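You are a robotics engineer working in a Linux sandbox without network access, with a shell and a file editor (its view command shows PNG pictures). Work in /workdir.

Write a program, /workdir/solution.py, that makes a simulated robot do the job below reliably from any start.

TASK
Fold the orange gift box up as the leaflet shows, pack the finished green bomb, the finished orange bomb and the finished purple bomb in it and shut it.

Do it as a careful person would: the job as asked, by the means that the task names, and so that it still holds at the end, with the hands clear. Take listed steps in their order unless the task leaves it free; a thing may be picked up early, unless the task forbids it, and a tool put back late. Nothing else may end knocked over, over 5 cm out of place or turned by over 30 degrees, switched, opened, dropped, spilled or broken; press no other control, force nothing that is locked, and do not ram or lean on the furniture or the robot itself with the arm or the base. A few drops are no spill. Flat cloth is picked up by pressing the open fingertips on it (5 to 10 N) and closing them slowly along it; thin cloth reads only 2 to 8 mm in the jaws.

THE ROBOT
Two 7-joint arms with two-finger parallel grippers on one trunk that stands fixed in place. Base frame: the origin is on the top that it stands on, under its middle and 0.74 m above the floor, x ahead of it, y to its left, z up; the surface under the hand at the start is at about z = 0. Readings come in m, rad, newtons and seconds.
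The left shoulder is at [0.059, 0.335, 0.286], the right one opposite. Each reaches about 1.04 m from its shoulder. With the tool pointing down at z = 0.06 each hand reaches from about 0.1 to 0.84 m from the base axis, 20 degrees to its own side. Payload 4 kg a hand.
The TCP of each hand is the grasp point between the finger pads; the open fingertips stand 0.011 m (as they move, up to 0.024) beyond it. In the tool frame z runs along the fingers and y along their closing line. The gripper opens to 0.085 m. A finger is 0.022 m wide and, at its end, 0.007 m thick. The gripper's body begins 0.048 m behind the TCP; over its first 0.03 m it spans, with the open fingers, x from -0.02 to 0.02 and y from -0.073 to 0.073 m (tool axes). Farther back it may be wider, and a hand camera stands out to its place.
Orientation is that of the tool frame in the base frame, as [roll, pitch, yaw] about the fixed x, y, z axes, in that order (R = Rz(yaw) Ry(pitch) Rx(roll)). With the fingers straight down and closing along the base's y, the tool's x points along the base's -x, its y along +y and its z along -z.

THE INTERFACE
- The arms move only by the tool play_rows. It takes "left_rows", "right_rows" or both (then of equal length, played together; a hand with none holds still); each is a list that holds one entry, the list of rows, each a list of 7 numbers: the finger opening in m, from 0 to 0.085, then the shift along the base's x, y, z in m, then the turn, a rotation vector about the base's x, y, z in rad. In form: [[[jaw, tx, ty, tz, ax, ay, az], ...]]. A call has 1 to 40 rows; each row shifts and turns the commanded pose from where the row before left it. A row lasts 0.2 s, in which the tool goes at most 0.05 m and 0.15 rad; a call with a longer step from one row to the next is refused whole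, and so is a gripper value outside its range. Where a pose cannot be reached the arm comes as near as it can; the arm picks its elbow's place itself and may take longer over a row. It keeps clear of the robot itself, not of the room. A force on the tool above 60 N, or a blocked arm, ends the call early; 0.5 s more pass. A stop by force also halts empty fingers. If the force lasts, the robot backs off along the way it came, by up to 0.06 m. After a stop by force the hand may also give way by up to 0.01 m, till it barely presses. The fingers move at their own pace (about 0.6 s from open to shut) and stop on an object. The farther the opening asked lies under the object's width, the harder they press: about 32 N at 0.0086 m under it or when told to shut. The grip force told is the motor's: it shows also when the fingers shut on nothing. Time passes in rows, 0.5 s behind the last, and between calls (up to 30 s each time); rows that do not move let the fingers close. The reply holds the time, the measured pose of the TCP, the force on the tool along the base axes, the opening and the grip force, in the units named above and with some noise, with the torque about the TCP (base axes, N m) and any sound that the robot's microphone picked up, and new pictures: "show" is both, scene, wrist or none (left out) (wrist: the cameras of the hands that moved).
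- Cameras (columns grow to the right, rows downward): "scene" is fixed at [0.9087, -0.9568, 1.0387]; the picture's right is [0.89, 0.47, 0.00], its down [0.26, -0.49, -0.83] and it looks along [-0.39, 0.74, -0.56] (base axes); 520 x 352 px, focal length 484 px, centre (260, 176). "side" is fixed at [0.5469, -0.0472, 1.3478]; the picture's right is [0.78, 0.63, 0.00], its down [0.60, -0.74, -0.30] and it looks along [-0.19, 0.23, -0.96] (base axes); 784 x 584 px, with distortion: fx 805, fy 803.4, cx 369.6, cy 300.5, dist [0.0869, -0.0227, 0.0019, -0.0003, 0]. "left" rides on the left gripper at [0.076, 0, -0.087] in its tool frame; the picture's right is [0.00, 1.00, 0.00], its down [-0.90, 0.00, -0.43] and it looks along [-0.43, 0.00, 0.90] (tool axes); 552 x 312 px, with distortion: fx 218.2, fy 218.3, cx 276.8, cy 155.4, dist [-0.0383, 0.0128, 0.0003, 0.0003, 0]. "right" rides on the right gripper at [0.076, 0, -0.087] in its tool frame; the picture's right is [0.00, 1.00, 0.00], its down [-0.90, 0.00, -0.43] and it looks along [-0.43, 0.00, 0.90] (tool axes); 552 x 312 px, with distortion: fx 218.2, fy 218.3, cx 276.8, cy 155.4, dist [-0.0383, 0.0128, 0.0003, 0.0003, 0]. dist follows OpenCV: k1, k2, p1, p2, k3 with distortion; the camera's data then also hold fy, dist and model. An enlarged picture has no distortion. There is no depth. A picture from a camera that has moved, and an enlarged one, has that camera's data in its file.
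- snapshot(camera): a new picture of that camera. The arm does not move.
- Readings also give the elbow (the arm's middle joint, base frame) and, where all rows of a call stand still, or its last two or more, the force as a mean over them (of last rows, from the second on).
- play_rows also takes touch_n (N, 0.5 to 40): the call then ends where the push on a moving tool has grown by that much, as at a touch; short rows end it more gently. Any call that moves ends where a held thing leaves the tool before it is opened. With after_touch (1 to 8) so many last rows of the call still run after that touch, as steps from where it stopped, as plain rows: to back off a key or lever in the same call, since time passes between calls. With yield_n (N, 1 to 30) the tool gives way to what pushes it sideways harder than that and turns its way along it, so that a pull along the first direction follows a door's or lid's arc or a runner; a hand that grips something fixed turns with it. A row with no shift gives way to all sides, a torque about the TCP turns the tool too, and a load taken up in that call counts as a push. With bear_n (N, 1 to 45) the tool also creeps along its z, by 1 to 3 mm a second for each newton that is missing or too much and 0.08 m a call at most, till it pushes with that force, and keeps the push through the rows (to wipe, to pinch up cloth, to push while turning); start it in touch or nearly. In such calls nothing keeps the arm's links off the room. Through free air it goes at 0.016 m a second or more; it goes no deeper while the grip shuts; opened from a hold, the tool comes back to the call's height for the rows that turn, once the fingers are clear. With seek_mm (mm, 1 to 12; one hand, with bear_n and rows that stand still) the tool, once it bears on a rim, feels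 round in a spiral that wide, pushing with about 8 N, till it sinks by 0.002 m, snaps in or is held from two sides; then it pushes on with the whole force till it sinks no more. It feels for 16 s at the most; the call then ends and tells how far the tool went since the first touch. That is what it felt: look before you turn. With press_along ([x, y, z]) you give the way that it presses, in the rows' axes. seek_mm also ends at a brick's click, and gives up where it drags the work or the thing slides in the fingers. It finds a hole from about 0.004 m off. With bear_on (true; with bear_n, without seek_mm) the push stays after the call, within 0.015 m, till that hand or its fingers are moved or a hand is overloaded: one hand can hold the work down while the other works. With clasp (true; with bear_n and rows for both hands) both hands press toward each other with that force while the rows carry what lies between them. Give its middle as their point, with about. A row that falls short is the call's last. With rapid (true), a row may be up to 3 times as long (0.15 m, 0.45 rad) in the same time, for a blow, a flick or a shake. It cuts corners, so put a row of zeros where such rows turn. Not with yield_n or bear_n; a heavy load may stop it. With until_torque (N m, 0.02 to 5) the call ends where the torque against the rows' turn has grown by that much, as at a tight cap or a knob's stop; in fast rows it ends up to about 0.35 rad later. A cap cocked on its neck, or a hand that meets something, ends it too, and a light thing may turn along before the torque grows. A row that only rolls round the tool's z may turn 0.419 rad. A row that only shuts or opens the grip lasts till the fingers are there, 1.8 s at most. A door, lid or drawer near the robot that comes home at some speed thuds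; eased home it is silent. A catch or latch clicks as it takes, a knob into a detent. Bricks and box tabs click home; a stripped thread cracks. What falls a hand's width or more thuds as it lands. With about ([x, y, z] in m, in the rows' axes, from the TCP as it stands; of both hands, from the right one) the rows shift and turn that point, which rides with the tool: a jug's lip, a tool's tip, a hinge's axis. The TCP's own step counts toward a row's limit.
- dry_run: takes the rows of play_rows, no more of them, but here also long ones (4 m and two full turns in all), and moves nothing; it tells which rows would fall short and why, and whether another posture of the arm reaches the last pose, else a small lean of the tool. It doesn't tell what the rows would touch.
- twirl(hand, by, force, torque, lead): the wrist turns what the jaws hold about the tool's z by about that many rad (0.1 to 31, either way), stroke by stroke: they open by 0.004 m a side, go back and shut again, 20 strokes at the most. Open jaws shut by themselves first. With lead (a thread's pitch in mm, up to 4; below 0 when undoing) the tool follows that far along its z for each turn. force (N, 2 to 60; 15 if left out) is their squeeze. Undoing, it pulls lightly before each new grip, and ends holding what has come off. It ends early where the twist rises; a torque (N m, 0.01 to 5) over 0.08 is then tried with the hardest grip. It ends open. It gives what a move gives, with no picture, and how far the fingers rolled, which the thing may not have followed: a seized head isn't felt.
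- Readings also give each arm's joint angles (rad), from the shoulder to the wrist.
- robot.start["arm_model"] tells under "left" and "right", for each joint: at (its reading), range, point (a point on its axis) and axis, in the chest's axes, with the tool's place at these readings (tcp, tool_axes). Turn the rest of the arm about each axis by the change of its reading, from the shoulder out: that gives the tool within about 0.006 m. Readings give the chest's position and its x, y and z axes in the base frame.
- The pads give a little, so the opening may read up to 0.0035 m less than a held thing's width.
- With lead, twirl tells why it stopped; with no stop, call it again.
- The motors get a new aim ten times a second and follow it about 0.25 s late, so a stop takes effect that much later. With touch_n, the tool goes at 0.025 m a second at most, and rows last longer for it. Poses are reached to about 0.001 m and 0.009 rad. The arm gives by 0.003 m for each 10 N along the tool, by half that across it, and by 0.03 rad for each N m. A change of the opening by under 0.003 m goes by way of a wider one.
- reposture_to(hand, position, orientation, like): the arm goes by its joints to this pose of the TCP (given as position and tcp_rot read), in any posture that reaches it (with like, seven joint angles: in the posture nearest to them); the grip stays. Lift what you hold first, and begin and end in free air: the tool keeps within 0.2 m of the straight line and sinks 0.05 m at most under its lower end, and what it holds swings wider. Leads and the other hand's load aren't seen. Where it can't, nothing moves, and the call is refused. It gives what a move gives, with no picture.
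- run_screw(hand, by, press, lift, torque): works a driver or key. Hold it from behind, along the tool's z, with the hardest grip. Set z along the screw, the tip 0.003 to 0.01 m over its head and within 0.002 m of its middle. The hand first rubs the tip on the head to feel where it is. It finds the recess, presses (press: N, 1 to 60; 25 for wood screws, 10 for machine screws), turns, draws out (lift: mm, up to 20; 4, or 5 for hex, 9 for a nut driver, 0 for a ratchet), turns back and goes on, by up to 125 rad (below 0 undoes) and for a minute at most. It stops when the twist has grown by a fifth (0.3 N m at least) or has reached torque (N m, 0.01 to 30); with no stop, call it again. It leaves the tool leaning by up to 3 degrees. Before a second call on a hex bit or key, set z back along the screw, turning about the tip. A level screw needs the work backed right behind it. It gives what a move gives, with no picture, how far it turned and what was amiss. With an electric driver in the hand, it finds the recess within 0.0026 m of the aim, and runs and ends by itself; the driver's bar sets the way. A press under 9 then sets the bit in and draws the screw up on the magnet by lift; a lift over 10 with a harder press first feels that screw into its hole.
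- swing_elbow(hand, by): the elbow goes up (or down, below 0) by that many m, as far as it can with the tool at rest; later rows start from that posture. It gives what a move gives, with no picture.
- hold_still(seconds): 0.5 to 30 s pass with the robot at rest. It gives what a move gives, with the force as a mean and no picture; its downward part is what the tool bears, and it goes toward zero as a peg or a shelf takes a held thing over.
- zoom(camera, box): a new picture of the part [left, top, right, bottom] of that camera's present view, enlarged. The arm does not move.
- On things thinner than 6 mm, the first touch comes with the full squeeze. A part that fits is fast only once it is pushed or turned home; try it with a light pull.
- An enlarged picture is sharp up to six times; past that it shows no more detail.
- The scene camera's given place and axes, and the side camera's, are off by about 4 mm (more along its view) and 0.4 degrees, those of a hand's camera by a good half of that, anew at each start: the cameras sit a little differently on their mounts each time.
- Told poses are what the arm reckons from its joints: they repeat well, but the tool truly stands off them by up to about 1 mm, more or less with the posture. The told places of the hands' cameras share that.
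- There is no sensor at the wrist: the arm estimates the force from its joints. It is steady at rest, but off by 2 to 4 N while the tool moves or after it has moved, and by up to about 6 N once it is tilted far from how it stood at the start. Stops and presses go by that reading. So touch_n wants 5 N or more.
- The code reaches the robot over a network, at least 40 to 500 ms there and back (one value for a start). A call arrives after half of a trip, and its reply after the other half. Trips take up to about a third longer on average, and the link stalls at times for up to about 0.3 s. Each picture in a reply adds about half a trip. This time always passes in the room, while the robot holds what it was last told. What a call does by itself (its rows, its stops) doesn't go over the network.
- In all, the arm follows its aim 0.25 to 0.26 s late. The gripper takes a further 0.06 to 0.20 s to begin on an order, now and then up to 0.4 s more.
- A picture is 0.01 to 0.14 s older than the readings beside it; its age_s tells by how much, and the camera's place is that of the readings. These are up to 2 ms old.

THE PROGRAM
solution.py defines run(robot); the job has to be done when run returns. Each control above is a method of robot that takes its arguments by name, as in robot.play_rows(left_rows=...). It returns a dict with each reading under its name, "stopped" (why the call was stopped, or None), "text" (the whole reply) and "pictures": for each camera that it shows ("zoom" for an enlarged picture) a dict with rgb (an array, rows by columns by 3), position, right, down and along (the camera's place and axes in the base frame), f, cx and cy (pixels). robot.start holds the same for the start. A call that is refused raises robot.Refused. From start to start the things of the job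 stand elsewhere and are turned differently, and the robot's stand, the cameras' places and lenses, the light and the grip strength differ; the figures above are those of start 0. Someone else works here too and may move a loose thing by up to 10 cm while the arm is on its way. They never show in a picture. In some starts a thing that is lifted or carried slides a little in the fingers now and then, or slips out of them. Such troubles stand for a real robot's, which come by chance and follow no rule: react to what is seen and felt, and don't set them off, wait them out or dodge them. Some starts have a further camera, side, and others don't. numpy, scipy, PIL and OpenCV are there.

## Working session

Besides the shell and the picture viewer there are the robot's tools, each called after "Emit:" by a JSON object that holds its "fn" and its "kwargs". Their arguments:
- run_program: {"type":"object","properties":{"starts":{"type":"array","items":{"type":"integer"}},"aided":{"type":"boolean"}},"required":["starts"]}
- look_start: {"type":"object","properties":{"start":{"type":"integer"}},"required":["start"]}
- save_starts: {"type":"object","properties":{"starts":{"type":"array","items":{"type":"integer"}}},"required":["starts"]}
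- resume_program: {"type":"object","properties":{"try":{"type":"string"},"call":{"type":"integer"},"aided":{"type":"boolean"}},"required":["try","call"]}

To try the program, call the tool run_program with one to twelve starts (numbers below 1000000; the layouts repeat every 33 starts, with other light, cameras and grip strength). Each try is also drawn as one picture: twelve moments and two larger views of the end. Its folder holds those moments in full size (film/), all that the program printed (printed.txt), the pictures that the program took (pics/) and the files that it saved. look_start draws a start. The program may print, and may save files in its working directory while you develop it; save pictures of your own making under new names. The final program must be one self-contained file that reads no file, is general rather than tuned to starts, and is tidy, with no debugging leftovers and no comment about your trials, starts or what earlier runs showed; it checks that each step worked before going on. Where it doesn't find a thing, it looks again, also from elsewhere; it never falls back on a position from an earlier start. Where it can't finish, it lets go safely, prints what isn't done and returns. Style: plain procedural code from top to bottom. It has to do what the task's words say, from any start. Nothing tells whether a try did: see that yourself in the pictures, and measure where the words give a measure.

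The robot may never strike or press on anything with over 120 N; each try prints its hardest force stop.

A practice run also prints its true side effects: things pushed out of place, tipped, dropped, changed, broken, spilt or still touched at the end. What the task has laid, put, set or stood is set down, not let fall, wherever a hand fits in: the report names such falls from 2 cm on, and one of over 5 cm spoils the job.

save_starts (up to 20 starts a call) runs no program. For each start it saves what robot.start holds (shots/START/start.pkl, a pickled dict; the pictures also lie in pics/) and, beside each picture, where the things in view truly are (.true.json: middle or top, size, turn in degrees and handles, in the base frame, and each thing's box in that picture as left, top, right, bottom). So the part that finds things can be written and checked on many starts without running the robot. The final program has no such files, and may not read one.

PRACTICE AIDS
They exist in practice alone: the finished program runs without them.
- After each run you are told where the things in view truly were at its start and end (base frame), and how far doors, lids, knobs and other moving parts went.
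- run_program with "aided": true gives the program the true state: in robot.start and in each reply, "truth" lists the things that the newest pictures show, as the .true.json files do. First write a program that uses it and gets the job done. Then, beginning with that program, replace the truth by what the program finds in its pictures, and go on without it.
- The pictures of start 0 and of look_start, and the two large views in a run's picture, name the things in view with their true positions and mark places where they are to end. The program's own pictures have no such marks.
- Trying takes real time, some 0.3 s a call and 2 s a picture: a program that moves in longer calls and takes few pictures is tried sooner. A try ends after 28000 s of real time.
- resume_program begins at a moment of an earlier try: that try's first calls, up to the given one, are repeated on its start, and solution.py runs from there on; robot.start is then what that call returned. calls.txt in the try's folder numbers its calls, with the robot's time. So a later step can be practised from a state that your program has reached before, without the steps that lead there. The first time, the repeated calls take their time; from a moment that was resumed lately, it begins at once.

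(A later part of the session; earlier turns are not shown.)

```bash
cd /workdir && cat src/d_place.py src/e_pack.py src/f_shut.py
```

```text
# ---------------------------------------------------------------- where to work

# Balls that cover a hand: x, y and the distance behind the fingertips in the tool frame, and the radius.
HAND_BALLS = np.array([[0, 0, 8, 13], [0, 0, 45, 28], [0, 42, 78, 24], [0, -42, 78, 24], [0, 0, 130, 45], [80, 0, 122, 24],
                       [55, 25, 172, 30], [55, -25, 172, 30], [0, 0, 230, 45], [0, 0, 333, 50]], float)


def rehearse(steps):
    """The poses, in the box's frame, that each side's hand takes in these steps, and the spots that are pressed on."""
    kept = S.box, S.aim, S.holder
    S.box, S.aim, S.rehearsal = (0, 0, 90), dict(S.aim), []
    for step, *arguments in steps:
        step(*arguments)
    poses = {side: [(to_box(key[arm(side)][0]), turn(z=-90) @ key[arm(side)][1], key[arm(side)][2])
                    for key in S.rehearsal if arm(side) in key] for side in (1, -1)}
    pressed = [to_box(key['pressed']) for key in S.rehearsal if 'pressed' in key]
    (S.box, S.aim, S.holder), S.rehearsal = kept, None
    return poses, pressed


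def thinned(rows, size):
    """One of the rows for each cell of that size."""
    return rows[np.unique(np.round(rows / size), axis=0, return_index=True)[1]]


def reach_margin(hand, tcp, fingers, camera):
    """How far, in mm or quarter degrees, an arm with its elbow up is from the limits of its elbow and wrist."""
    def dot(a, b):
        return (a * b).sum(-1, keepdims=True)

    reach = tcp - WRIST_BACK * fingers - SHOULDER[hand]
    length = np.sqrt(dot(reach, reach))
    out = reach / length
    up = [0, 0, 1] - out * out[..., 2:]
    run = np.clip((UPPER_ARM ** 2 - FOREARM ** 2 + length ** 2) / (2 * length), -UPPER_ARM, UPPER_ARM)
    forearm = (reach - run * out - up * np.sqrt((UPPER_ARM ** 2 - run ** 2) / dot(up, up))) / FOREARM
    bend = np.degrees(np.arccos(np.clip(dot(forearm, fingers), -1, 1)))
    roll = np.degrees(np.arccos(np.clip(dot(forearm, camera) / (sin(bend) + 1e-6), -1, 1)))
    return np.min([length - 250, 720 - length, 4 * (112 - bend), 4 * (bend - 8), 4 * (168 - roll)], 0)[..., 0]


def clearance(x, y, z, radius, obstacles):
    """How far balls stay from the obstacles."""
    return np.min([np.maximum(on_map(distance, x, y), z - height) - radius for distance, height in obstacles], 0).min(-1)


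def hand_room(hand, tcp, axes, obstacles):
    """How much room a hand and its arm have at these places of the TCP."""
    balls = tcp[..., None, :] + (HAND_BALLS[:, :3] * [1, 1, -1] + [0, 0, 24]) @ axes.T
    return np.minimum(clearance(*np.moveaxis(balls, -1, 0), HAND_BALLS[:, 3], obstacles), reach_margin(hand, tcp, axes[:, 2], axes[:, 0]))


def card_points(shapes):
    """Points along the card's edges, for each of these sets of crease angles."""
    return thinned(np.concatenate([along_outline(outline, 25)[0] for angles in shapes for outline in folded(angles).values()]), 20)


def card_room(boxes, card):
    """How far the card stays from other things; lying flat it passes under the robot."""
    room = clearance(*placed_at(card, boxes), card[:, 2], 5, S.things)
    raised = card[card[:, 2] > 10]
    return np.minimum(room, clearance(*placed_at(raised, boxes), raised[:, 2], -5, S.robot_parts)) if len(raised) else room


def table_room(boxes, pressed=()):
    support = np.array([[90, 25, 0], [-90, 25, 0], [90, -25, 0], [-90, -25, 0], *pressed])
    return on_map(S.table, *placed_at(support, boxes)).min(-1) - 5


def room_for(steps, shapes):
    """A function that tells, for poses of the box, the least room that these steps have (-inf once it is under `least`)."""
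    def turned(vectors, boxes, shift):
        x, y = placed_at(vectors, boxes * [shift, shift, 1])
        return np.stack([x, y, np.broadcast_to(vectors[:, 2], x.shape)], -1)

    def arm_room(boxes, side, wrists):
        room = np.zeros(len(boxes))
        for hand in HANDS:
            mine = (side * sin(boxes[:, 2]) > 0) == (hand == 'left')
            room[mine] = reach_margin(hand, turned(wrists[:, :3], boxes[mine], 1), turned(wrists[:, 3:6] / 300, boxes[mine], 0),
                                      turned(wrists[:, 6:] / 100, boxes[mine], 0)).min(-1)
        return room

    def ball_room(boxes, balls):
        return clearance(*placed_at(balls, boxes), balls[:, 2], balls[:, 3], S.things + S.robot_parts)

    poses, pressed = rehearse(steps)
    limits = [(table_room, pressed), (card_room, card_points(shapes))]
    for side in (1, -1):
        wrists = np.array([[*tcp, *(300 * axes[:, 2]), *(100 * axes[:, 0])] for tcp, axes, _ in poses[side]])
        balls = np.concatenate([np.c_[tcp + (HAND_BALLS[:, :3] * [1, 1, -1] + [0, 0, 24]) @ axes.T, HAND_BALLS[:, 3]]
                                for tcp, axes, _ in poses[side]])
        limits += [(arm_room, side, thinned(wrists, 40)), (ball_room, thinned(balls, 20))]

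    def room(boxes, least=-np.inf):
        margin = np.full(len(boxes), 99.)
        for limit, *arguments in limits:
            left = np.flatnonzero(margin > -np.inf)
            margin[left] = np.minimum(margin[left], limit(boxes[left], *arguments))
            margin[margin < least] = -np.inf
        return margin
    return room


def lattice(*ranges):
    return np.stack(np.meshgrid(*ranges), -1).reshape(-1, len(ranges)).astype(float)


def apart(a, b):
    """How far two poses of the box lie apart, as its outer parts feel it."""
    step = np.asarray(a) - b
    return np.sqrt(step[..., 0] ** 2 + step[..., 1] ** 2 + (2.6 * wrap(step[..., 2])) ** 2)


def best_place(room):
    """The best pose of the box, the room that it leaves and its worth."""
    def ranked(boxes, least):
        margin = room(boxes, least)
        worth = np.minimum(margin, 26) - 0.06 * abs(wrap(boxes[:, 2] - 90)) - 0.02 * apart(boxes, S.box)
        order = np.argsort(-worth)
        return boxes[order], margin[order], worth[order]

    for least in (10, -25, -150):
        boxes, margin, worth = ranked(lattice(range(130, 520, 15), range(-360, 361, 20), range(-175, 180, 10)), least)
        if margin[0] > -np.inf:
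            break
    around = lattice(range(-10, 11, 5), range(-12, 13, 6), range(-6, 7, 3))
    return tuple(column[0] for column in ranked((boxes[:8, None] + around).reshape(-1, 3), margin[0]))


# ---------------------------------------------------------------- moving the box

def park(hand):
    """A hand's place out of the other's way."""
    return world_pose([330, 1.55 * SHOULDER[hand][1], 300], pointing_down(0))


def other(hand):
    return HANDS[hand == 'left']


def make_pushes():
    """Pushes on the flat blank's edges: the panel, the spot, the way into the card, and the blank's move after each stretch."""
    middle, radius, stretches = np.array([0., 59., 0.]), 150., np.array([0, 8, 16, 28, 44, 62, 82, 105, 130])
    pushes = []
    for side in (1, -1):
        for panel, X, Y, inward in (
                ('front', 30, -119, 90), ('front', 80, -119, 90), (('ear', side, -1), 151.5, -84, 180), (('ear', side, 1), 151.5, 84, 180),
                (('inner', side), 188, -49, 90), (('inner', side), 228, -47, 90), (('inner', side), 188, 49, -90),
                (('inner', side), 228, 47, -90), (('inner', side), 248.5, -28, 180), (('inner', side), 248.5, 28, 180),
                (('wing', side), 158, 179, 180), (('wing', side), 135, 201, -110), ('tuck', 94, 245, 180), ('tuck', 45, 282, -90)):
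            spot, normal = np.array([side * X, Y, 0.]), np.array([side * cos(inward), sin(inward), 0.])
            for slant in (-14, 0, 14):
                way = turn(z=slant) @ normal
                spin = np.cross(spot - middle, way)[2] / radius ** 2
                moves = [[*(middle + t * np.sinc(spin * t / 2 / np.pi) * turn(z=np.degrees(spin * t / 2)) @ way
                            - turn(z=np.degrees(spin * t)) @ middle)[:2], np.degrees(spin * t)]
                         for t in stretches / np.hypot(1, spin * radius)]
                pushes.append((panel, spot, normal, moves))
    return pushes


def composed(boxes, moves):
    """Poses of the box after moves given in its own frame."""
    c, s = cos(boxes[..., 2]), sin(boxes[..., 2])
    return boxes + np.stack(np.broadcast_arrays(c * moves[..., 0] - s * moves[..., 1], s * moves[..., 0] + c * moves[..., 1], moves[..., 2]), -1)


def plan_push(goal):
    """The first of a few pushes that bring the blank nearest to the goal: the hand, the spot, the way in and the blank's poses."""
    shape, card = folded(S.angles), card_points([S.angles])
    _, spots, normals, moves = map(np.array, zip(*[(0, *push[1:]) for push in make_pushes() if shape[push[0]][:, 2].max() < 4]))
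    fingers = (spots - 14 * normals)[:, None]
    least = min(card_room(S.box[None], card)[0] - 2, 8)
    beam, firsts, best = S.box[None], None, (apart(S.box, goal), None)
    for depth in range(1, 8):
        boxes = composed(beam[:, None, None], moves)
        tips = composed(boxes, fingers) * [1, 1, 0]
        free = (card_room(boxes.reshape(-1, 3), card) > least) & (table_room(boxes.reshape(-1, 3)) > 0)
        free = free.reshape(boxes.shape[:3]) & (on_map(S.table, tips[..., 0], tips[..., 1]) > 14)
        rooms = np.minimum.accumulate([np.minimum(hand_room(hand, tips + [0, 0, 24], pointing_down(0), S.things + S.robot_parts),
                                                  reach_margin(hand, tips + [0, 0, 160], *pointing_down(0).T[[2, 0]])) for hand in HANDS], -1)
        free = np.logical_and.accumulate(free, -1) & (rooms.max(0) > 8)
        free[..., 0] = False
        found = np.argwhere(free)
        if not len(found):
            break
        found = found[np.argsort(apart(boxes[free], goal))]
        found = found[np.sort(np.unique(np.round(boxes[tuple(found.T)] / [30, 30, 12]), axis=0, return_index=True)[1])[:14]]
        firsts = [firsts[i] if firsts else (HANDS[rooms[:, i, j, k].argmax()], spots[j], normals[j], boxes[i, j, :k + 1]) for i, j, k in found]
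        beam = boxes[tuple(found.T)]
        best = min(best, (apart(beam[0], goal) + 6 * depth, firsts[0]), key=lambda plan: plan[0])
        if apart(beam[0], goal) < 10:
            break
    return best[1]


def push_blank(hand, spot, normal, boxes):
    def finger(box, off=0., z=-1.):
        way = turn(z=box[2]) @ normal
        return world_pose(to_world(spot, box) - way * (off + 11 * abs(way[0]) + 7 * abs(way[1])) + [0, 0, z], pointing_down(0))

    hover = max(card_points([S.angles])[:, 2].max() + 30, 130)
    play([{other(hand): park(other(hand))}, {hand: finger(boxes[0], 6, hover)}])
    move(hand, [finger(boxes[0], 6, 25), (finger(boxes[0], 6), 4)] + [finger(box) for box in boxes] + [finger(boxes[-1], 4)], step=7)
    move(hand, [finger(boxes[-1], 4, hover)])
    S.box = boxes[-1]
    dbg('pushed to %s' % S.box, hand)


def carry(goal):
    """Slide the box to the goal, holding it by its front wall."""
    def grip(box, side, yaw, Z, gap):
        return world_pose(to_world([side * 30, -51, Z], box), pointing_down(box[2] + yaw), gap)

    way = S.box + np.linspace(0, 1, 7)[:, None] * [*(goal - S.box)[:2], wrap(goal[2] - S.box[2])]
    hand, side, yaw = max(((hand, side, yaw) for hand in HANDS for side in (1, -1) for yaw in (0, 180)), key=lambda choice: min(
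        hand_room(choice[0], *grip(box, *choice[1:], 45, 0)[:2], S.things + S.robot_parts) for box in way))
    play([{other(hand): park(other(hand))}, {hand: grip(way[0], side, yaw, 200, 36)}])
    move(hand, [grip(way[0], side, yaw, 45, 36), (grip(way[0], side, yaw, 45, 0), 6)])
    move(hand, [grip(box, side, yaw, 47, 0) for box in way] + [grip(way[-1], side, yaw, 45, 0)], step=12)
    move(hand, [(grip(way[-1], side, yaw, 45, 36), 4), grip(way[-1], side, yaw, 200, 36)])
    S.box = way[-1]
    dbg('carried to %s' % S.box, hand)


def make_room(room, strict=True):
    """Push or carry the box until the coming steps have room, and bring the hands to its sides."""
    goal, margin, _ = (S.box, 0, 0) if room(S.box[None])[0] > 10 else best_place(room)
    needed = min(margin, 20) - (5 if strict else 14)
    dbg('room %.0f, %.0f at %s' % (room(S.box[None])[0], margin, goal))
    for count in range(16):
        if room(S.box[None])[0] > needed - count / 2:
            break
        if S.angles.get('front', 0) > 70:
            carry(goal)
            break
        push = plan_push(goal)
        if not push:
            break
        push_blank(*push)
        look_from_above()
    play([{arm(side): ready(side) for side in (1, -1)}])
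    look()


# ---------------------------------------------------------------- packing

def around_bomb(centre, axes, gap):
    """The pose with the pads' ends just past a bomb's middle."""
    return world_pose(centre + 3.5 * axes[:, 2], axes, gap)


def way_in(X, fwd, gap):
    """The poses that bring a bomb over the front wall and down onto the box's floor."""
    axes = at(1, 0, 0, 0, fwd=fwd)[1]
    return [around_bomb(to_world([X, Y, Z]), axes, gap) for Y, Z in ((-110, 170), (-45, 205), (-8, 138), (-3, 62), (-3, 27))]


def reach_in(side):
    move(arm(side), way_in(0, 0, 50) + way_in(0, 20, 50))


def choose_grip(centre, X):
    """The hand, its lean and its axes at the bomb that suit both the picking and the putting."""
    def worth(choice):
        hand, fwd, axes = choice
        tall = [thing for thing in S.things if thing[1] > 100] + S.robot_parts
        poses = [around_bomb(centre + [0, 0, z], axes, 50) for z in (0, 120)] + way_in(X, fwd, 50)
        swing = abs(split(hand, poses[0])[1] - split(hand, poses[-1])[1])
        return min(40, *(hand_room(hand, *pose[:2], tall) for pose in poses)) - 0.5 * fwd - 0.03 * swing - 0.01 * abs(centre[1] - SHOULDER[hand][1])

    return max(((hand, fwd, turn(z=yaw) @ at(1, 0, 0, 0, fwd=fwd)[1]) for hand in HANDS for fwd in (0, 10, 20) for yaw in range(-180, 180, 10)), key=worth)


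def holds_bomb(hand):
    return 46 < measured(hand)[2] < 56 and S.last[hand + '_grip_force'] > 1.5


def in_box(centre):
    X, Y, _ = to_box(centre)
    return abs(X) < 100 and abs(Y) < 48


def find_again(colour):
    """Look for a bomb from above. One that was let go over the box and is not seen anywhere else lies in it."""
    last = S.bombs[colour]
    for x, y in [(last[0] + 60, last[1])] + [(440, 0), (300, 280), (300, -280)] * (not in_box(last)):
        centre, fit = seek_bomb(views_from_above(x, y), colour, last)
        dbg_bomb(colour, centre, fit)
        if fit > 0.35:
            S.bombs[colour] = centre
            break
    else:
        if not in_box(last):
            raise Failed(f'the {colour} bomb is not to be seen')
    note_things()


def pick_up(colour, hand, axes):
    """Home in on a bomb, close on it gently and lift it. Returns the pose in which it was gripped."""
    for height in (170, 60):
        for _ in range(3):
            aimed = S.bombs[colour]
            move(hand, [around_bomb(aimed + [0, 0, height], axes, 72)])
            centre, fit = seek_bomb([take_view(hand)], colour, aimed)
            dbg_bomb(colour, centre, fit)
            if fit < 0.35:
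                raise Failed(f'the {colour} bomb is no longer where it was')
            S.bombs[colour] = centre
            if np.linalg.norm(centre - aimed) < 10:
                break
    move(hand, [around_bomb(centre + [0, 0, 45], axes, 72), (around_bomb(centre, axes, 72), 5), (around_bomb(centre, axes, 56), 3)])
    for gap in (52, 48, 45):
        move(hand, [(shifted(S.aim[hand], gap=gap), 4)])
        dbg('closed %s' % S.last[hand + '_grip_force'], hand)
        if S.last[hand + '_grip_force'] > 3:
            break
    gripped = S.aim[hand]
    if not holds_bomb(hand) or move(hand, [(shifted(gripped, dz=15), 3), shifted(gripped, dz=115)], carrying=True):
        raise Failed(f'the {colour} bomb was not picked up')
    return gripped


def put_in(colour, hand, fwd, X, gripped):
    """Carry the held bomb over the box, look at the box once more and set the bomb down in it; if that cannot be done, put it back."""
    def carry_to(poses, step):
        lost = move(hand, poses, step=step, carrying=True) or not holds_bomb(hand)
        S.bombs[colour] = measured(hand)[0]
        if lost:
            raise Failed(f'the {colour} bomb slipped')

    gap = gripped[2]
    try:
        carry_to(way_in(X, fwd, gap)[:2], 30)
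        look([hand])
        path = way_in(X, fwd, gap)
        carry_to([path[2], path[3], (path[4], 6)], 25)
    except Failed:
        if holds_bomb(hand):
            carry_to([shifted(S.aim[hand], dz=200 - S.aim[hand][0][2]), shifted(gripped, dz=115), shifted(gripped, dz=15), (gripped, 3)], 25)
        raise
    dbg('down', hand)
    move(hand, [(shifted(path[4], gap=gap + 6), 3), shifted(path[2], gap=gap + 6)])


def pack(colour, side):
    """Set a bomb down near the box's middle, slide it to that side (0: leave it there) and see that it is inside."""
    def finger(X, Z):
        return at(side, X, 0, Z, fwd=fwd, y=-7)

    hand, fwd, axes = choose_grip(S.bombs[colour], 15 * side)
    dbg('grip %s %s %s %.0f' % (colour, hand, fwd, angle_of(*axes[:2, 0])))
    play([{other(hand): park(other(hand))}, {hand: shifted(S.aim[hand], dz=max(240 - S.aim[hand][0][2], 0))}])
    if not in_box(S.bombs[colour]):
        put_in(colour, hand, fwd, 15 * side, pick_up(colour, hand, axes))
    if side:
        move(hand, [finger(-25, 135), finger(-25, 17), (finger(31, 17), 10), finger(20, 17), finger(0, 135)])
    move(hand, [way_in(0, fwd, 0)[1]])
    find_again(colour)
    if in_box(S.bombs[colour]):
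        del S.bombs[colour]


# ---------------------------------------------------------------- shutting
# The hand of `side` works on the lid, while a fingertip of the other hand backs the box.

def backstop(side, X, Y):
    return at(-side, X, Y, 44, lean=62, fwd=-11, x=11)


def way_behind(side):
    return [at(-side, 200, -20, 100, lean=58), backstop(side, 160, 68), backstop(side, 66, 68)]


def on_tuck(lid, tuck, s):
    """Y and Z of the spot on the tuck's outer face that lies s from its crease."""
    a = lid + tuck
    return np.array([53 - 98.9 * sin(lid) - s * sin(a) + 1.25 * cos(a), 69.45 + 98.9 * cos(lid) + s * cos(a) + 1.25 * sin(a)])


def bend_lid(side, lid0, tuck0):
    """Bring the lid forward and the tuck in with one fingertip, on the tuck's end and then on its face, and hold them so."""
    def finger(a):
        tuck = np.interp(a, [lid0 + tuck0, max(lid0 + tuck0 + 10, 60), 90, 140], [tuck0, 75, 93, 121])
        fwd = np.interp(a, [40, 110, 160], [-28, 0, 8])
        s, x = (63, 10) if a - fwd < 90 else (42, -11)
        return at(side, -50, *on_tuck(a - tuck, tuck, s), lean=5, fwd=fwd, x=x)

    hand, stopper, first, way = arm(side), arm(-side), lid0 + tuck0, way_behind(side)
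    play([{hand: at(side, 200, -40, 260), stopper: way[0]}, {hand: at(side, -50, -10, 270, lean=5), stopper: way[1]}])
    move(hand, [shifted(finger(first - 12), dz=40)] + [(finger(first - a), 2) for a in (12, 8, 4, 0)]
         + [finger(a) for a in np.arange(first + 3, 101, 3)])
    dbg('upright', hand)
    play([{stopper: way[2]}, {stopper: backstop(side, 66, 53), 'rows': 5}] + [{hand: finger(a)} for a in range(102, 167, 3)] + [{'rows': 30}])
    dbg('bent', hand)
    move(hand, [(at(side, -50, -85, 110, lean=5), 10), at(side, -45, -90, 180, lean=5), at(side, 100, -80, 220, lean=8)])
    play([{stopper: pose} for pose in way[::-1]] + [{hand: ready(side), stopper: ready(-side)}])


def shut_lid(side, lid0, tuck0):
    """With the open hand astride the lid's edge, the front finger guides the tuck inside the front wall and the rear one presses the lid home."""
    def astride(front, rear):
        span = np.subtract(rear, front)
        return at(side, -35, *(front + span / 2), yaw=0, lean=3, fwd=angle_of(*span), gap=np.hypot(*span))

    def guiding(lid, tuck, s, gap=84):
        fwd = np.interp(lid + tuck, [90, 170, 187], [-10, 12, 20])
        return astride(on_tuck(lid, tuck, s), on_tuck(lid, tuck, s) + gap * np.array([cos(fwd), sin(fwd)]))

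    def on_lid(lid):
        return np.array([51 - 43 * sin(lid) + 1.25 * cos(lid), 69.45 + 43 * cos(lid) + 1.25 * sin(lid)])

    hand, stopper, way, entry = arm(side), arm(-side), way_behind(side), min(max(lid0, 48), 62)
    start = guiding(min(lid0, 62) - 4, tuck0 - 10, 45)
    play([{hand: at(side, 100, -40, 240, yaw=0, gap=84), stopper: way[0]}, {hand: shifted(start, dz=220 - start[0][2]), stopper: way[1]},
          {stopper: way[2]}, {stopper: backstop(side, 66, 53), 'rows': 5}, {hand: start}])
    move(hand, [guiding(min(lid0, 62) * (1 - t * t) + entry * t * t, tuck0 + (121 - tuck0) * t, 45 - 9 * t) for t in np.linspace(0, 1, 22)])
    dbg('entry', hand)
    move(hand, [guiding(lid, 121, 36, 84 - 30 * t) for t, lid in zip(np.linspace(0, 1, 10), np.linspace(entry, 65, 10))])
    dbg('inside', hand)
    move(hand, [(astride([-62, 77], on_lid(68)), 8)])
    dbg('handed over', hand)
    move(hand, [(astride([-68, 72], on_lid(84)), 6), (astride([-68, 64], on_lid(96)), 6)])
    dbg('home', hand)
    move(hand, [(astride([-51, 63], on_lid(96)), 6), (astride([-51, 63], on_lid(96)), 40)])
    dbg('held', hand)
    move(hand, [(astride([-64, 64], on_lid(96)), 4), (astride([-64, 85], [8, 85]), 8), astride([-64, 160], [8, 160])])
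    play([{stopper: pose} for pose in way[::-1]] + [{hand: ready(side), stopper: ready(-side)}])
```

```bash
cd /workdir && for n in 67 68 71 75 76 77; do echo "=== $n"; grep -E "rolled|pressed|edge|click|FAILED|STOP|== rolling" runs/060_start$n/log.txt | cut -c1-330 | head -24; done
```

```text
=== 67
edge r [-126 -11 115] F[-1 0 1] g0 [361 -193 92] BW=89 FW=90 LBE=92 LFE=94 LIW=12 LOW=76 LWT=15 RBE=93 RFE=94 TF=-4
rolled r [-105 -11 34] F[ 0 0 -1] g13 [362 -196 92] BW=89 FW=90 LBE=89 LFE=90 LIW=95 LOW=90 LWT=77 RBE=93 RFE=94 TF=-4
  SOUND heard: click
pressed r [-103 -12 70] F[ 1 2 11] g0 [362 -196 92] BW=89 FW=90 LBE=90 LFE=90 LIW=85 LOW=90 LWT=95 RBE=93 RFE=94 TF=-4
== rolling a side wall  [362 -196 92] BW=89 FW=90 LBE=90 LFE=90 LIW=85 LOW=90 LWT=95 RBE=93 RFE=94 TF=-4
edge l [124 -10 115] F[-0 -1 -1] g0 [364 -196 92] BW=88 FW=90 LBE=89 LFE=90 LIW=85 LOW=90 LWT=95 RBE=93 RFE=94 RIW=9 ROW=79 RWT=13 TF=-4
rolled l [102 -11 32] F[-4 -3 -5] g18 [365 -195 92] BW=88 FW=90 LBE=89 LFE=90 LIW=85 LOW=90 LWT=95 RBE=89 RFE=89 RIW=70 ROW=89 RWT=95 TF=-4
pressed l [101 -11 70] F[1 0 7] g0 [365 -195 93] BW=88 FW=90 LBE=89 LFE=90 LIW=85 LOW=90 LWT=95 RBE=90 RFE=89 RIW=62 ROW=89 RWT=56 TF=-4
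  STOP stopped in row 2 (left hand): the force on the tool passed its limit at 69 N (the readings are from after the stop); the commanded pose is now the measured one 
FAILED rolling a side wall: stopped in row 2 (left hand): the force on the tool passed its limit at 69 N (the readings are from after the stop); the commanded pose is now the measured one  [366 -208 92] BW=89 FW=87 LBE=90 LFE=89 LIW=85 LOW=90 LWT=94 RBE=85 RFE=78 RIW=-31 ROW=28 RWT=142 TF=-4
== rolling a side wall  [367 -227 93] BW=89 FW=86 LBE=89 LFE=89 LIW=85 LOW=90 LWT=94 RBE=85 RFE=77 RIW=4 ROW=28 RWT=79 TF=-4
edge l [123 -9 116] F[-1 -1 -1] g0 [367 -226 93] BW=89 FW=86 LBE=89 LFE=89 LIW=85 LOW=90 LWT=94 RBE=85 RFE=78 RIW=4 ROW=28 RWT=79 TF=-4
rolled l [100 -10 38] F[-1 -1 3] g38 [368 -226 93] BW=84 FW=84 LBE=89 LFE=89 LIW=86 LOW=90 LWT=94 RBE=99 RFE=117 RIW=26 ROW=39 RWT=94 TF=-4
pressed l [100 -8 69] F[-1 -1 0] g36 [369 -225 93] BW=84 FW=84 LBE=89 LFE=89 LIW=86 LOW=90 LWT=93 RBE=94 RFE=94 RIW=7 ROW=39 RWT=80 TF=-4
pressed l [100 -9 67] F[-1 -1 0] g0 [369 -225 93] BW=84 FW=84 LBE=89 LFE=89 LIW=86 LOW=90 LWT=93 RBE=94 RFE=92 RIW=7 ROW=14 RWT=80 TF=-4
pressed l [100 -9 67] F[-0 -0 -0] g0 [369 -225 93] BW=84 FW=84 LBE=89 LFE=89 LIW=86 LOW=90 LWT=93 RBE=94 RFE=92 RIW=4 ROW=19 RWT=80 TF=-4
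== rolling a side wall  [369 -225 93] BW=84 FW=84 LBE=89 LFE=89 LIW=86 LOW=90 LWT=93 RBE=94 RFE=92 RIW=4 ROW=19 RWT=74 TF=-4
edge l [124 -9 117] F[-1 -0 -0] g0 [371 -225 93] BW=88 FW=84 LBE=89 LFE=89 LIW=87 LOW=90 LWT=93 RBE=94 RFE=92 RIW=4 ROW=19 RWT=74 TF=-4
rolled l [103 -9 36] F[-1 -2 -1] g8 [371 -224 93] BW=88 FW=84 LBE=89 LFE=89 LIW=87 LOW=90 LWT=93 RBE=94 RFE=94 RIW=32 RWT=74 TF=-4
pressed l [101 -9 68] F[-1 -2 -0] g0 [371 -224 93] BW=88 FW=84 LBE=89 LFE=89 LIW=87 LOW=90 LWT=93 RBE=94 RFE=92 RIW=7 RWT=74 TF=-4
pressed l [101 -9 67] F[-1 -1 -0] g0 [372 -224 93] BW=88 FW=84 LBE=89 LFE=89 LIW=87 LOW=90 LWT=93 RBE=94 RFE=92 RIW=7 ROW=13 RWT=74 TF=-4
pressed l [101 -8 69] F[-0 -0 0] g0 [372 -224 93] BW=88 FW=85 LBE=89 LFE=89 LIW=87 LOW=90 LWT=93 RBE=94 RFE=92 RIW=7 ROW=13 RWT=74 TF=-4
== rolling a side wall  [373 -224 93] BW=88 FW=85 LBE=89 LFE=89 LIW=87 LOW=90 LWT=93 RBE=94 RFE=92 RIW=7 ROW=13 RWT=78 TF=-4
=== 68
edge r [-126 -9 116] F[1 2 1] g0 [343 -201 88] BW=88 FW=90 LBE=92 LFE=94 LIW=9 LOW=77 LWT=15 RBE=93 RFE=91 TF=-3
rolled r [-107 -10 35] F[-6 3 2] g9 [344 -203 88] BW=88 FW=90 LBE=90 LFE=90 LIW=97 LOW=90 LWT=82 RBE=93 RFE=91 TF=-3
  SOUND heard: click
pressed r [-101 -10 69] F[1 2 8] g0 [344 -203 88] BW=88 FW=90 LBE=89 LFE=90 LIW=86 LOW=90 LWT=93 RBE=93 RFE=91 TF=-3
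== rolling a side wall  [345 -204 88] BW=88 FW=90 LBE=89 LFE=90 LIW=86 LOW=90 LWT=94 RBE=93 RFE=91 TF=-3
edge l [127 -9 115] F[ 1 -1 -0] g0 [346 -203 88] BW=88 FW=90 LBE=89 LFE=90 LIW=86 LOW=90 LWT=94 RBE=93 RFE=91 RIW=6 ROW=80 RWT=11 TF=-3
rolled l [105 -9 35] F[-4 -1 -3] g12 [346 -202 89] BW=88 FW=90 LBE=89 LFE=90 LIW=86 LOW=90 LWT=94 RBE=89 RFE=89 RIW=100 ROW=90 RWT=74 TF=-3
  SOUND heard: click
pressed l [103 -9 71] F[1 0 8] g0 [347 -201 89] BW=88 FW=90 LBE=89 LFE=90 LIW=86 LOW=90 LWT=94 RBE=90 RFE=90 RIW=93 ROW=90 RWT=86 TF=-3
== rolling a side wall  [347 -202 89] BW=88 FW=90 LBE=89 LFE=90 LIW=86 LOW=90 LWT=93 RBE=90 RFE=90 RIW=93 ROW=90 RWT=86 TF=-3
  STOP stopped in row 3 (left hand): the held thing left the tool; the commanded pose is now the measured one 
=== 71
edge r [-125 -9 114] F[-4 0 -1] g0 [374 -173 91] BW=86 FW=90 LBE=94 LFE=94 LIW=10 LOW=81 LWT=7 RBE=95 RFE=91 TF=-3
rolled r [-104 -9 33] F[-2 1 -0] g14 [375 -174 91] BW=86 FW=90 LBE=89 LFE=89 LIW=92 LOW=90 LWT=79 RBE=95 RFE=91 TF=-3
pressed r [-102 -9 71] F[-3 3 15] g0 [375 -174 91] BW=86 FW=90 LBE=90 LFE=90 LIW=108 LOW=90 LWT=71 RBE=95 RFE=91 TF=-3
pressed r [-102 -9 71] F[-2 5 14] g0 [376 -175 91] BW=86 FW=90 LBE=91 LFE=89 LIW=66 LOW=51 LWT=52 RBE=95 RFE=91 TF=-3
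pressed r [-102 -9 66] F[-3 0 1] g0 [377 -177 91] BW=86 FW=87 LBE=94 LFE=95 LIW=36 LOW=29 LWT=88 RBE=95 RFE=91 TF=-3
== rolling a side wall  [376 -177 91] BW=86 FW=87 LBE=94 LFE=95 LIW=16 LOW=15 LWT=64 RBE=95 RFE=91 TF=-3
edge r [-126 -9 115] F[-4 -1 -0] g0 [378 -179 91] BW=86 FW=87 LBE=94 LFE=94 LIW=16 LOW=15 LWT=64 RBE=95 RFE=91 TF=-3
rolled r [-105 -9 35] F[-2 0 -0] g10 [379 -179 91] BW=86 FW=87 LBE=94 LFE=94 LIW=16 LOW=13 LWT=64 RBE=95 RFE=91 TF=-3
pressed r [-103 -9 67] F[-3 0 2] g0 [379 -180 91] BW=86 FW=87 LBE=94 LFE=91 LIW=16 LOW=13 LWT=64 RBE=95 RFE=91 TF=-3
pressed r [-103 -9 67] F[-3 2 0] g0 [379 -180 91] BW=86 FW=87 LBE=94 LFE=91 LIW=16 LOW=13 LWT=64 RBE=95 RFE=91 TF=-3
pressed r [-103 -9 67] F[-3 2 -1] g0 [380 -181 91] BW=86 FW=87 LBE=94 LFE=92 LIW=16 LOW=13 LWT=64 RBE=95 RFE=91 TF=-3
== rolling a side wall  [380 -181 91] BW=86 FW=87 LBE=94 LFE=92 LIW=16 LOW=13 LWT=64 RBE=95 RFE=91 TF=-3
edge r [-127 -10 117] F[-2 1 -0] g0 [382 -183 90] BW=87 FW=87 LBE=94 LFE=92 LIW=16 LOW=14 LWT=64 RBE=95 RFE=91 TF=-3
rolled r [-106 -10 36] F[-2 -0 -0] g8 [382 -184 90] BW=87 FW=87 LBE=94 LFE=92 LIW=16 LOW=12 LWT=64 RBE=95 RFE=91 TF=-3
pressed r [-104 -10 68] F[-3 0 -1] g0 [382 -184 90] BW=87 FW=87 LBE=94 LFE=90 LIW=16 LOW=12 LWT=64 RBE=95 RFE=91 TF=-3
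pressed r [-104 -10 68] F[-4 1 1] g0 [383 -185 90] BW=87 FW=87 LBE=94 LFE=91 LIW=16 LOW=12 LWT=64 RBE=95 RFE=91 TF=-3
pressed r [-104 -10 68] F[-1 1 0] g0 [383 -186 90] BW=87 FW=87 LBE=94 LFE=92 LIW=16 LOW=12 LWT=64 RBE=95 RFE=91 TF=-3
== rolling a side wall  [384 -186 90] BW=87 FW=87 LBE=94 LFE=92 LIW=16 LOW=12 LWT=64 RBE=95 RFE=91 TF=-3
=== 75
edge r [-127 -9 115] F[-3 -2 0] g0 [340 -211 92] BW=88 FW=90 LBE=93 LFE=95 LIW=11 LOW=78 LWT=12 RBE=92 RFE=96 TF=-4
rolled r [-104 -11 34] F[-3 -2 -1] g14 [341 -212 92] BW=88 FW=90 LBE=90 LFE=90 LIW=92 LOW=90 LWT=79 RBE=92 RFE=96 TF=-4
  SOUND heard: click
pressed r [-101 -10 69] F[-0 0 9] g0 [341 -212 92] BW=88 FW=90 LBE=90 LFE=90 LIW=86 LOW=90 LWT=93 RBE=92 RFE=96 TF=-4
== rolling a side wall  [341 -212 92] BW=88 FW=90 LBE=89 LFE=90 LIW=86 LOW=90 LWT=93 RBE=92 RFE=96 TF=-4
edge l [124 -10 114] F[4 1 1] g0 [344 -210 92] BW=88 FW=90 LBE=89 LFE=90 LIW=86 LOW=90 LWT=93 RBE=92 RFE=96 RIW=8 ROW=80 RWT=13 TF=-4
rolled l [103 -11 34] F[ 2 1 -0] g14 [344 -209 92] BW=88 FW=90 LBE=89 LFE=90 LIW=86 LOW=90 LWT=93 RBE=89 RFE=89 RIW=94 ROW=89 RWT=77 TF=-4
  SOUND heard: click
pressed l [100 -11 71] F[ 2 1 11] g0 [344 -209 92] BW=88 FW=90 LBE=89 LFE=90 LIW=86 LOW=90 LWT=93 RBE=90 RFE=90 RIW=88 ROW=90 RWT=92 TF=-4
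== rolling a side wall  [345 -209 92] BW=88 FW=90 LBE=89 LFE=90 LIW=86 LOW=90 LWT=93 RBE=90 RFE=90 RIW=87 ROW=90 RWT=92 TF=-4
  STOP stopped in row 3 (left hand): the held thing left the tool; the commanded pose is now the measured one 
=== 76
edge r [-124 -9 115] F[-4 1 0] g0 [295 -294 102] BW=88 FW=89 LBE=95 LFE=94 LIW=15 LOW=77 LWT=12 RBE=92 RFE=90 TF=-2
rolled r [-103 -10 33] F[-0 0 -4] g18 [295 -294 102] BW=88 FW=89 LBE=89 LFE=89 LIW=68 LOW=89 LWT=96 RBE=92 RFE=90 TF=-2
pressed r [-101 -10 71] F[ 0 2 17] g0 [295 -295 102] BW=88 FW=89 LBE=89 LFE=89 LIW=61 LOW=51 LWT=56 RBE=92 RFE=90 TF=-2
pressed r [-102 -9 66] F[-2 1 1] g0 [296 -298 102] BW=88 FW=88 LBE=95 LFE=94 LIW=56 LOW=31 LWT=68 RBE=92 RFE=90 TF=-2
pressed r [-102 -9 66] F[-0 1 2] g0 [296 -299 102] BW=88 FW=88 LBE=95 LFE=94 LIW=46 LOW=15 LWT=56 RBE=92 RFE=90 TF=-2
== rolling a side wall  [296 -298 102] BW=88 FW=88 LBE=95 LFE=94 LIW=46 LOW=15 LWT=56 RBE=92 RFE=90 TF=-2
edge r [-124 -8 116] F[-1 2 -0] g0 [297 -301 102] BW=88 FW=88 LBE=95 LFE=94 LIW=45 LOW=15 LWT=56 RBE=92 RFE=90 TF=-2
rolled r [-104 -9 36] F[-4 -1 1] g8 [297 -301 102] BW=88 FW=88 LBE=95 LFE=94 LIW=73 LOW=14 LWT=84 RBE=92 RFE=90 TF=-2
pressed r [-102 -9 67] F[-1 1 2] g0 [298 -302 102] BW=88 FW=87 LBE=95 LFE=92 LIW=46 LOW=21 LWT=56 RBE=92 RFE=90 TF=-2
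pressed r [-102 -9 68] F[-2 2 0] g0 [298 -303 102] BW=88 FW=87 LBE=95 LFE=92 LIW=45 LOW=13 LWT=55 RBE=92 RFE=90 TF=-2
pressed r [-102 -9 68] F[-2 1 0] g0 [298 -303 102] BW=88 FW=87 LBE=95 LFE=93 LIW=43 LOW=13 LWT=53 RBE=92 RFE=90 TF=-2
== rolling a side wall  [298 -303 102] BW=88 FW=87 LBE=95 LFE=93 LIW=43 LOW=13 LWT=53 RBE=92 RFE=90 TF=-2
edge r [-124 -8 119] F[-2 2 2] g0 [299 -305 101] BW=87 FW=87 LBE=95 LFE=93 LIW=43 LOW=13 LWT=53 RBE=92 RFE=90 TF=-2
rolled r [-103 -8 38] F[-1 1 -0] g9 [300 -306 101] BW=87 FW=87 LBE=95 LFE=94 LIW=70 LOW=7 LWT=80 RBE=92 RFE=90 TF=-2
pressed r [-101 -8 69] F[-2 -0 -1] g0 [300 -307 101] BW=87 FW=86 LBE=95 LFE=92 LIW=46 LOW=13 LWT=56 RBE=92 RFE=90 TF=-2
pressed r [-100 -8 70] F[-2 2 0] g0 [300 -307 101] BW=87 FW=85 LBE=95 LFE=94 LIW=46 LOW=13 LWT=56 RBE=92 RFE=90 TF=-2
pressed r [-100 -8 70] F[-2 1 2] g0 [300 -308 101] BW=87 FW=84 LBE=95 LFE=94 LIW=44 LOW=12 LWT=54 RBE=92 RFE=90 TF=-2
== rolling a side wall  [301 -307 101] BW=87 FW=84 LBE=95 LFE=94 LIW=44 LOW=12 LWT=54 RBE=92 RFE=89 TF=-2
=== 77
edge r [-125 -8 115] F[-1 1 -1] g0 [310 -249 95] BW=88 FW=90 LBE=92 LFE=94 LIW=12 LOW=77 LWT=15 RBE=90 RFE=95 TF=-4
rolled r [-104 -10 34] F[-1 1 -4] g15 [310 -251 95] BW=87 FW=90 LBE=89 LFE=89 LIW=84 LOW=89 LWT=85 RBE=90 RFE=95 TF=-4
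pressed r [-101 -10 71] F[ 2 5 14] g0 [311 -251 95] BW=87 FW=90 LBE=89 LFE=89 LIW=58 LOW=51 LWT=59 RBE=90 RFE=95 TF=-4
pressed r [-101 -10 68] F[1 2 2] g30 [312 -253 95] BW=87 FW=89 LBE=92 LFE=95 LIW=40 LOW=47 LWT=64 RBE=90 RFE=94 TF=-4
pressed r [-102 -10 68] F[-0 3 2] g27 [313 -255 95] BW=86 FW=86 LBE=92 LFE=95 LIW=42 LOW=45 LWT=67 RBE=90 RFE=94 TF=-4
== rolling a side wall  [313 -253 95] BW=75 FW=75 LBE=93 LFE=95 LIW=36 LOW=40 LWT=60 RBE=90 RFE=94 TF=-4
rolled r [-103 -9 33] F[-3 0 -3] g13 [313 -255 95] BW=75 FW=76 LBE=91 LFE=91 LIW=115 LOW=90 LWT=56 RBE=90 RFE=94 TF=-4
pressed r [-100 -8 73] F[ 3 6 18] g0 [314 -255 95] BW=75 FW=76 LBE=87 LFE=87 LIW=69 LOW=53 LWT=46 RBE=90 RFE=94 TF=-4
pressed r [-102 -9 67] F[1 2 2] g35 [315 -257 95] BW=77 FW=78 LBE=93 LFE=95 LIW=44 LOW=47 LWT=54 RBE=90 RFE=94 TF=-4
pressed r [-101 -10 65] F[1 3 2] g0 [316 -259 95] BW=82 FW=78 LBE=93 LFE=95 LIW=44 LOW=38 LWT=57 RBE=90 RFE=94 TF=-4
== rolling a side wall  [316 -258 95] BW=82 FW=78 LBE=93 LFE=95 LIW=41 LOW=32 LWT=55 RBE=90 RFE=94 TF=-4
edge r [-124 -9 115] F[-0 3 1] g0 [317 -261 95] BW=88 FW=90 LBE=93 LFE=95 LIW=41 LOW=33 LWT=55 RBE=90 RFE=94 TF=-4
rolled r [-103 -10 34] F[1 2 0] g8 [318 -261 95] BW=73 FW=74 LBE=96 LFE=96 LIW=75 LOW=20 LWT=82 RBE=90 RFE=94 TF=-4
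pressed r [-101 -10 72] F[ 1 5 20] g0 [318 -262 95] BW=73 FW=74 LBE=94 LFE=94 LIW=55 LOW=35 LWT=67 RBE=90 RFE=94 TF=-4
pressed r [-101 -9 66] F[0 3 1] g0 [318 -263 95] BW=73 FW=73 LBE=93 LFE=93 LIW=46 LOW=15 LWT=60 RBE=90 RFE=94 TF=-4
pressed r [-102 -9 66] F[0 2 1] g0 [319 -263 95] BW=73 FW=74 LBE=93 LFE=92 LIW=46 LOW=12 LWT=52 RBE=90 RFE=94 TF=-4
== rolling a side wall  [321 -255 95] BW=74 FW=75 LBE=93 LFE=92 LIW=45 LOW=14 LWT=52 RBE=90 RFE=90 TF=-4
```

```bash
cd /workdir && ls runs | tail -40; for d in runs/057_start*; do echo "=== $d"; grep -E "rolled|pinch|pressed|click" $d/log.txt | sed -E 's/ (LBE|LFE|RBE|RFE|TF|L|LW|RW)=-?[0-9]+//g' | cut -c1-160 | head -24; done
```

```text
048_start23
048_start25
048_start28
048_start30
048_start7
049_start0
049_start16
049_start6
049_start7
050_start0
050_start10
050_start6
051_start6
052_start6
053_start6
054_start6
055_start10
056_start10
057_start46
057_start47
057_start51
057_start54
057_start55
057_start58
057_start59
057_start63
058_start6
059_start10
060_start67
060_start68
060_start69
060_start71
060_start75
060_start76
060_start77
060_start81
060_start86
060_start89
060_start93
060_start97
=== runs/057_start46
rolled r [-102 -10 32] F[ 3 -0 -7] g18 [358 -194 92] BW=88 FW=90 LIW=66 LOW=89 LWT=97
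  SOUND heard: click
rolled l [100 -11 34] F[-9 1 -2] g18 [361 -189 92] BW=88 FW=90 LIW=95 LOW=90 LWT=84 RIW=66 ROW=89 RWT=98
  SOUND heard: click
=== runs/057_start47
=== runs/057_start51
=== runs/057_start54
rolled l [103 -10 35] F[-3 -1 0] g15 [415 77 89] BW=88 FW=90 RIW=85 ROW=89 RWT=84
  SOUND heard: click
rolled r [-104 -11 35] F[ 2 0 -2] g13 [420 74 88] BW=88 FW=90 LIW=94 LOW=89 LWT=78 RIW=96 ROW=90 RWT=84
  SOUND heard: click
=== runs/057_start55
rolled r [-103 -11 32] F[ 0 0 -9] g18 [294 -298 102] BW=89 FW=90 LIW=67 LOW=89 LWT=97
  SOUND heard: click
rolled l [104 -10 34] F[-3 -4 -4] g11 [300 -299 91] BW=88 FW=90 LIW=95 LOW=90 LWT=84 RIW=103 ROW=90 RWT=72
=== runs/057_start58
=== runs/057_start59
rolled r [-102 -12 32] F[ 4 -4 -5] g18 [344 -192 88] BW=89 FW=90 LIW=70 LOW=89 LWT=95
  SOUND heard: click
rolled l [105 -9 33] F[-5 -1 -4] g12 [347 -191 89] BW=89 FW=90 LIW=96 LOW=90 LWT=84 RIW=101 ROW=90 RWT=74
=== runs/057_start63
```

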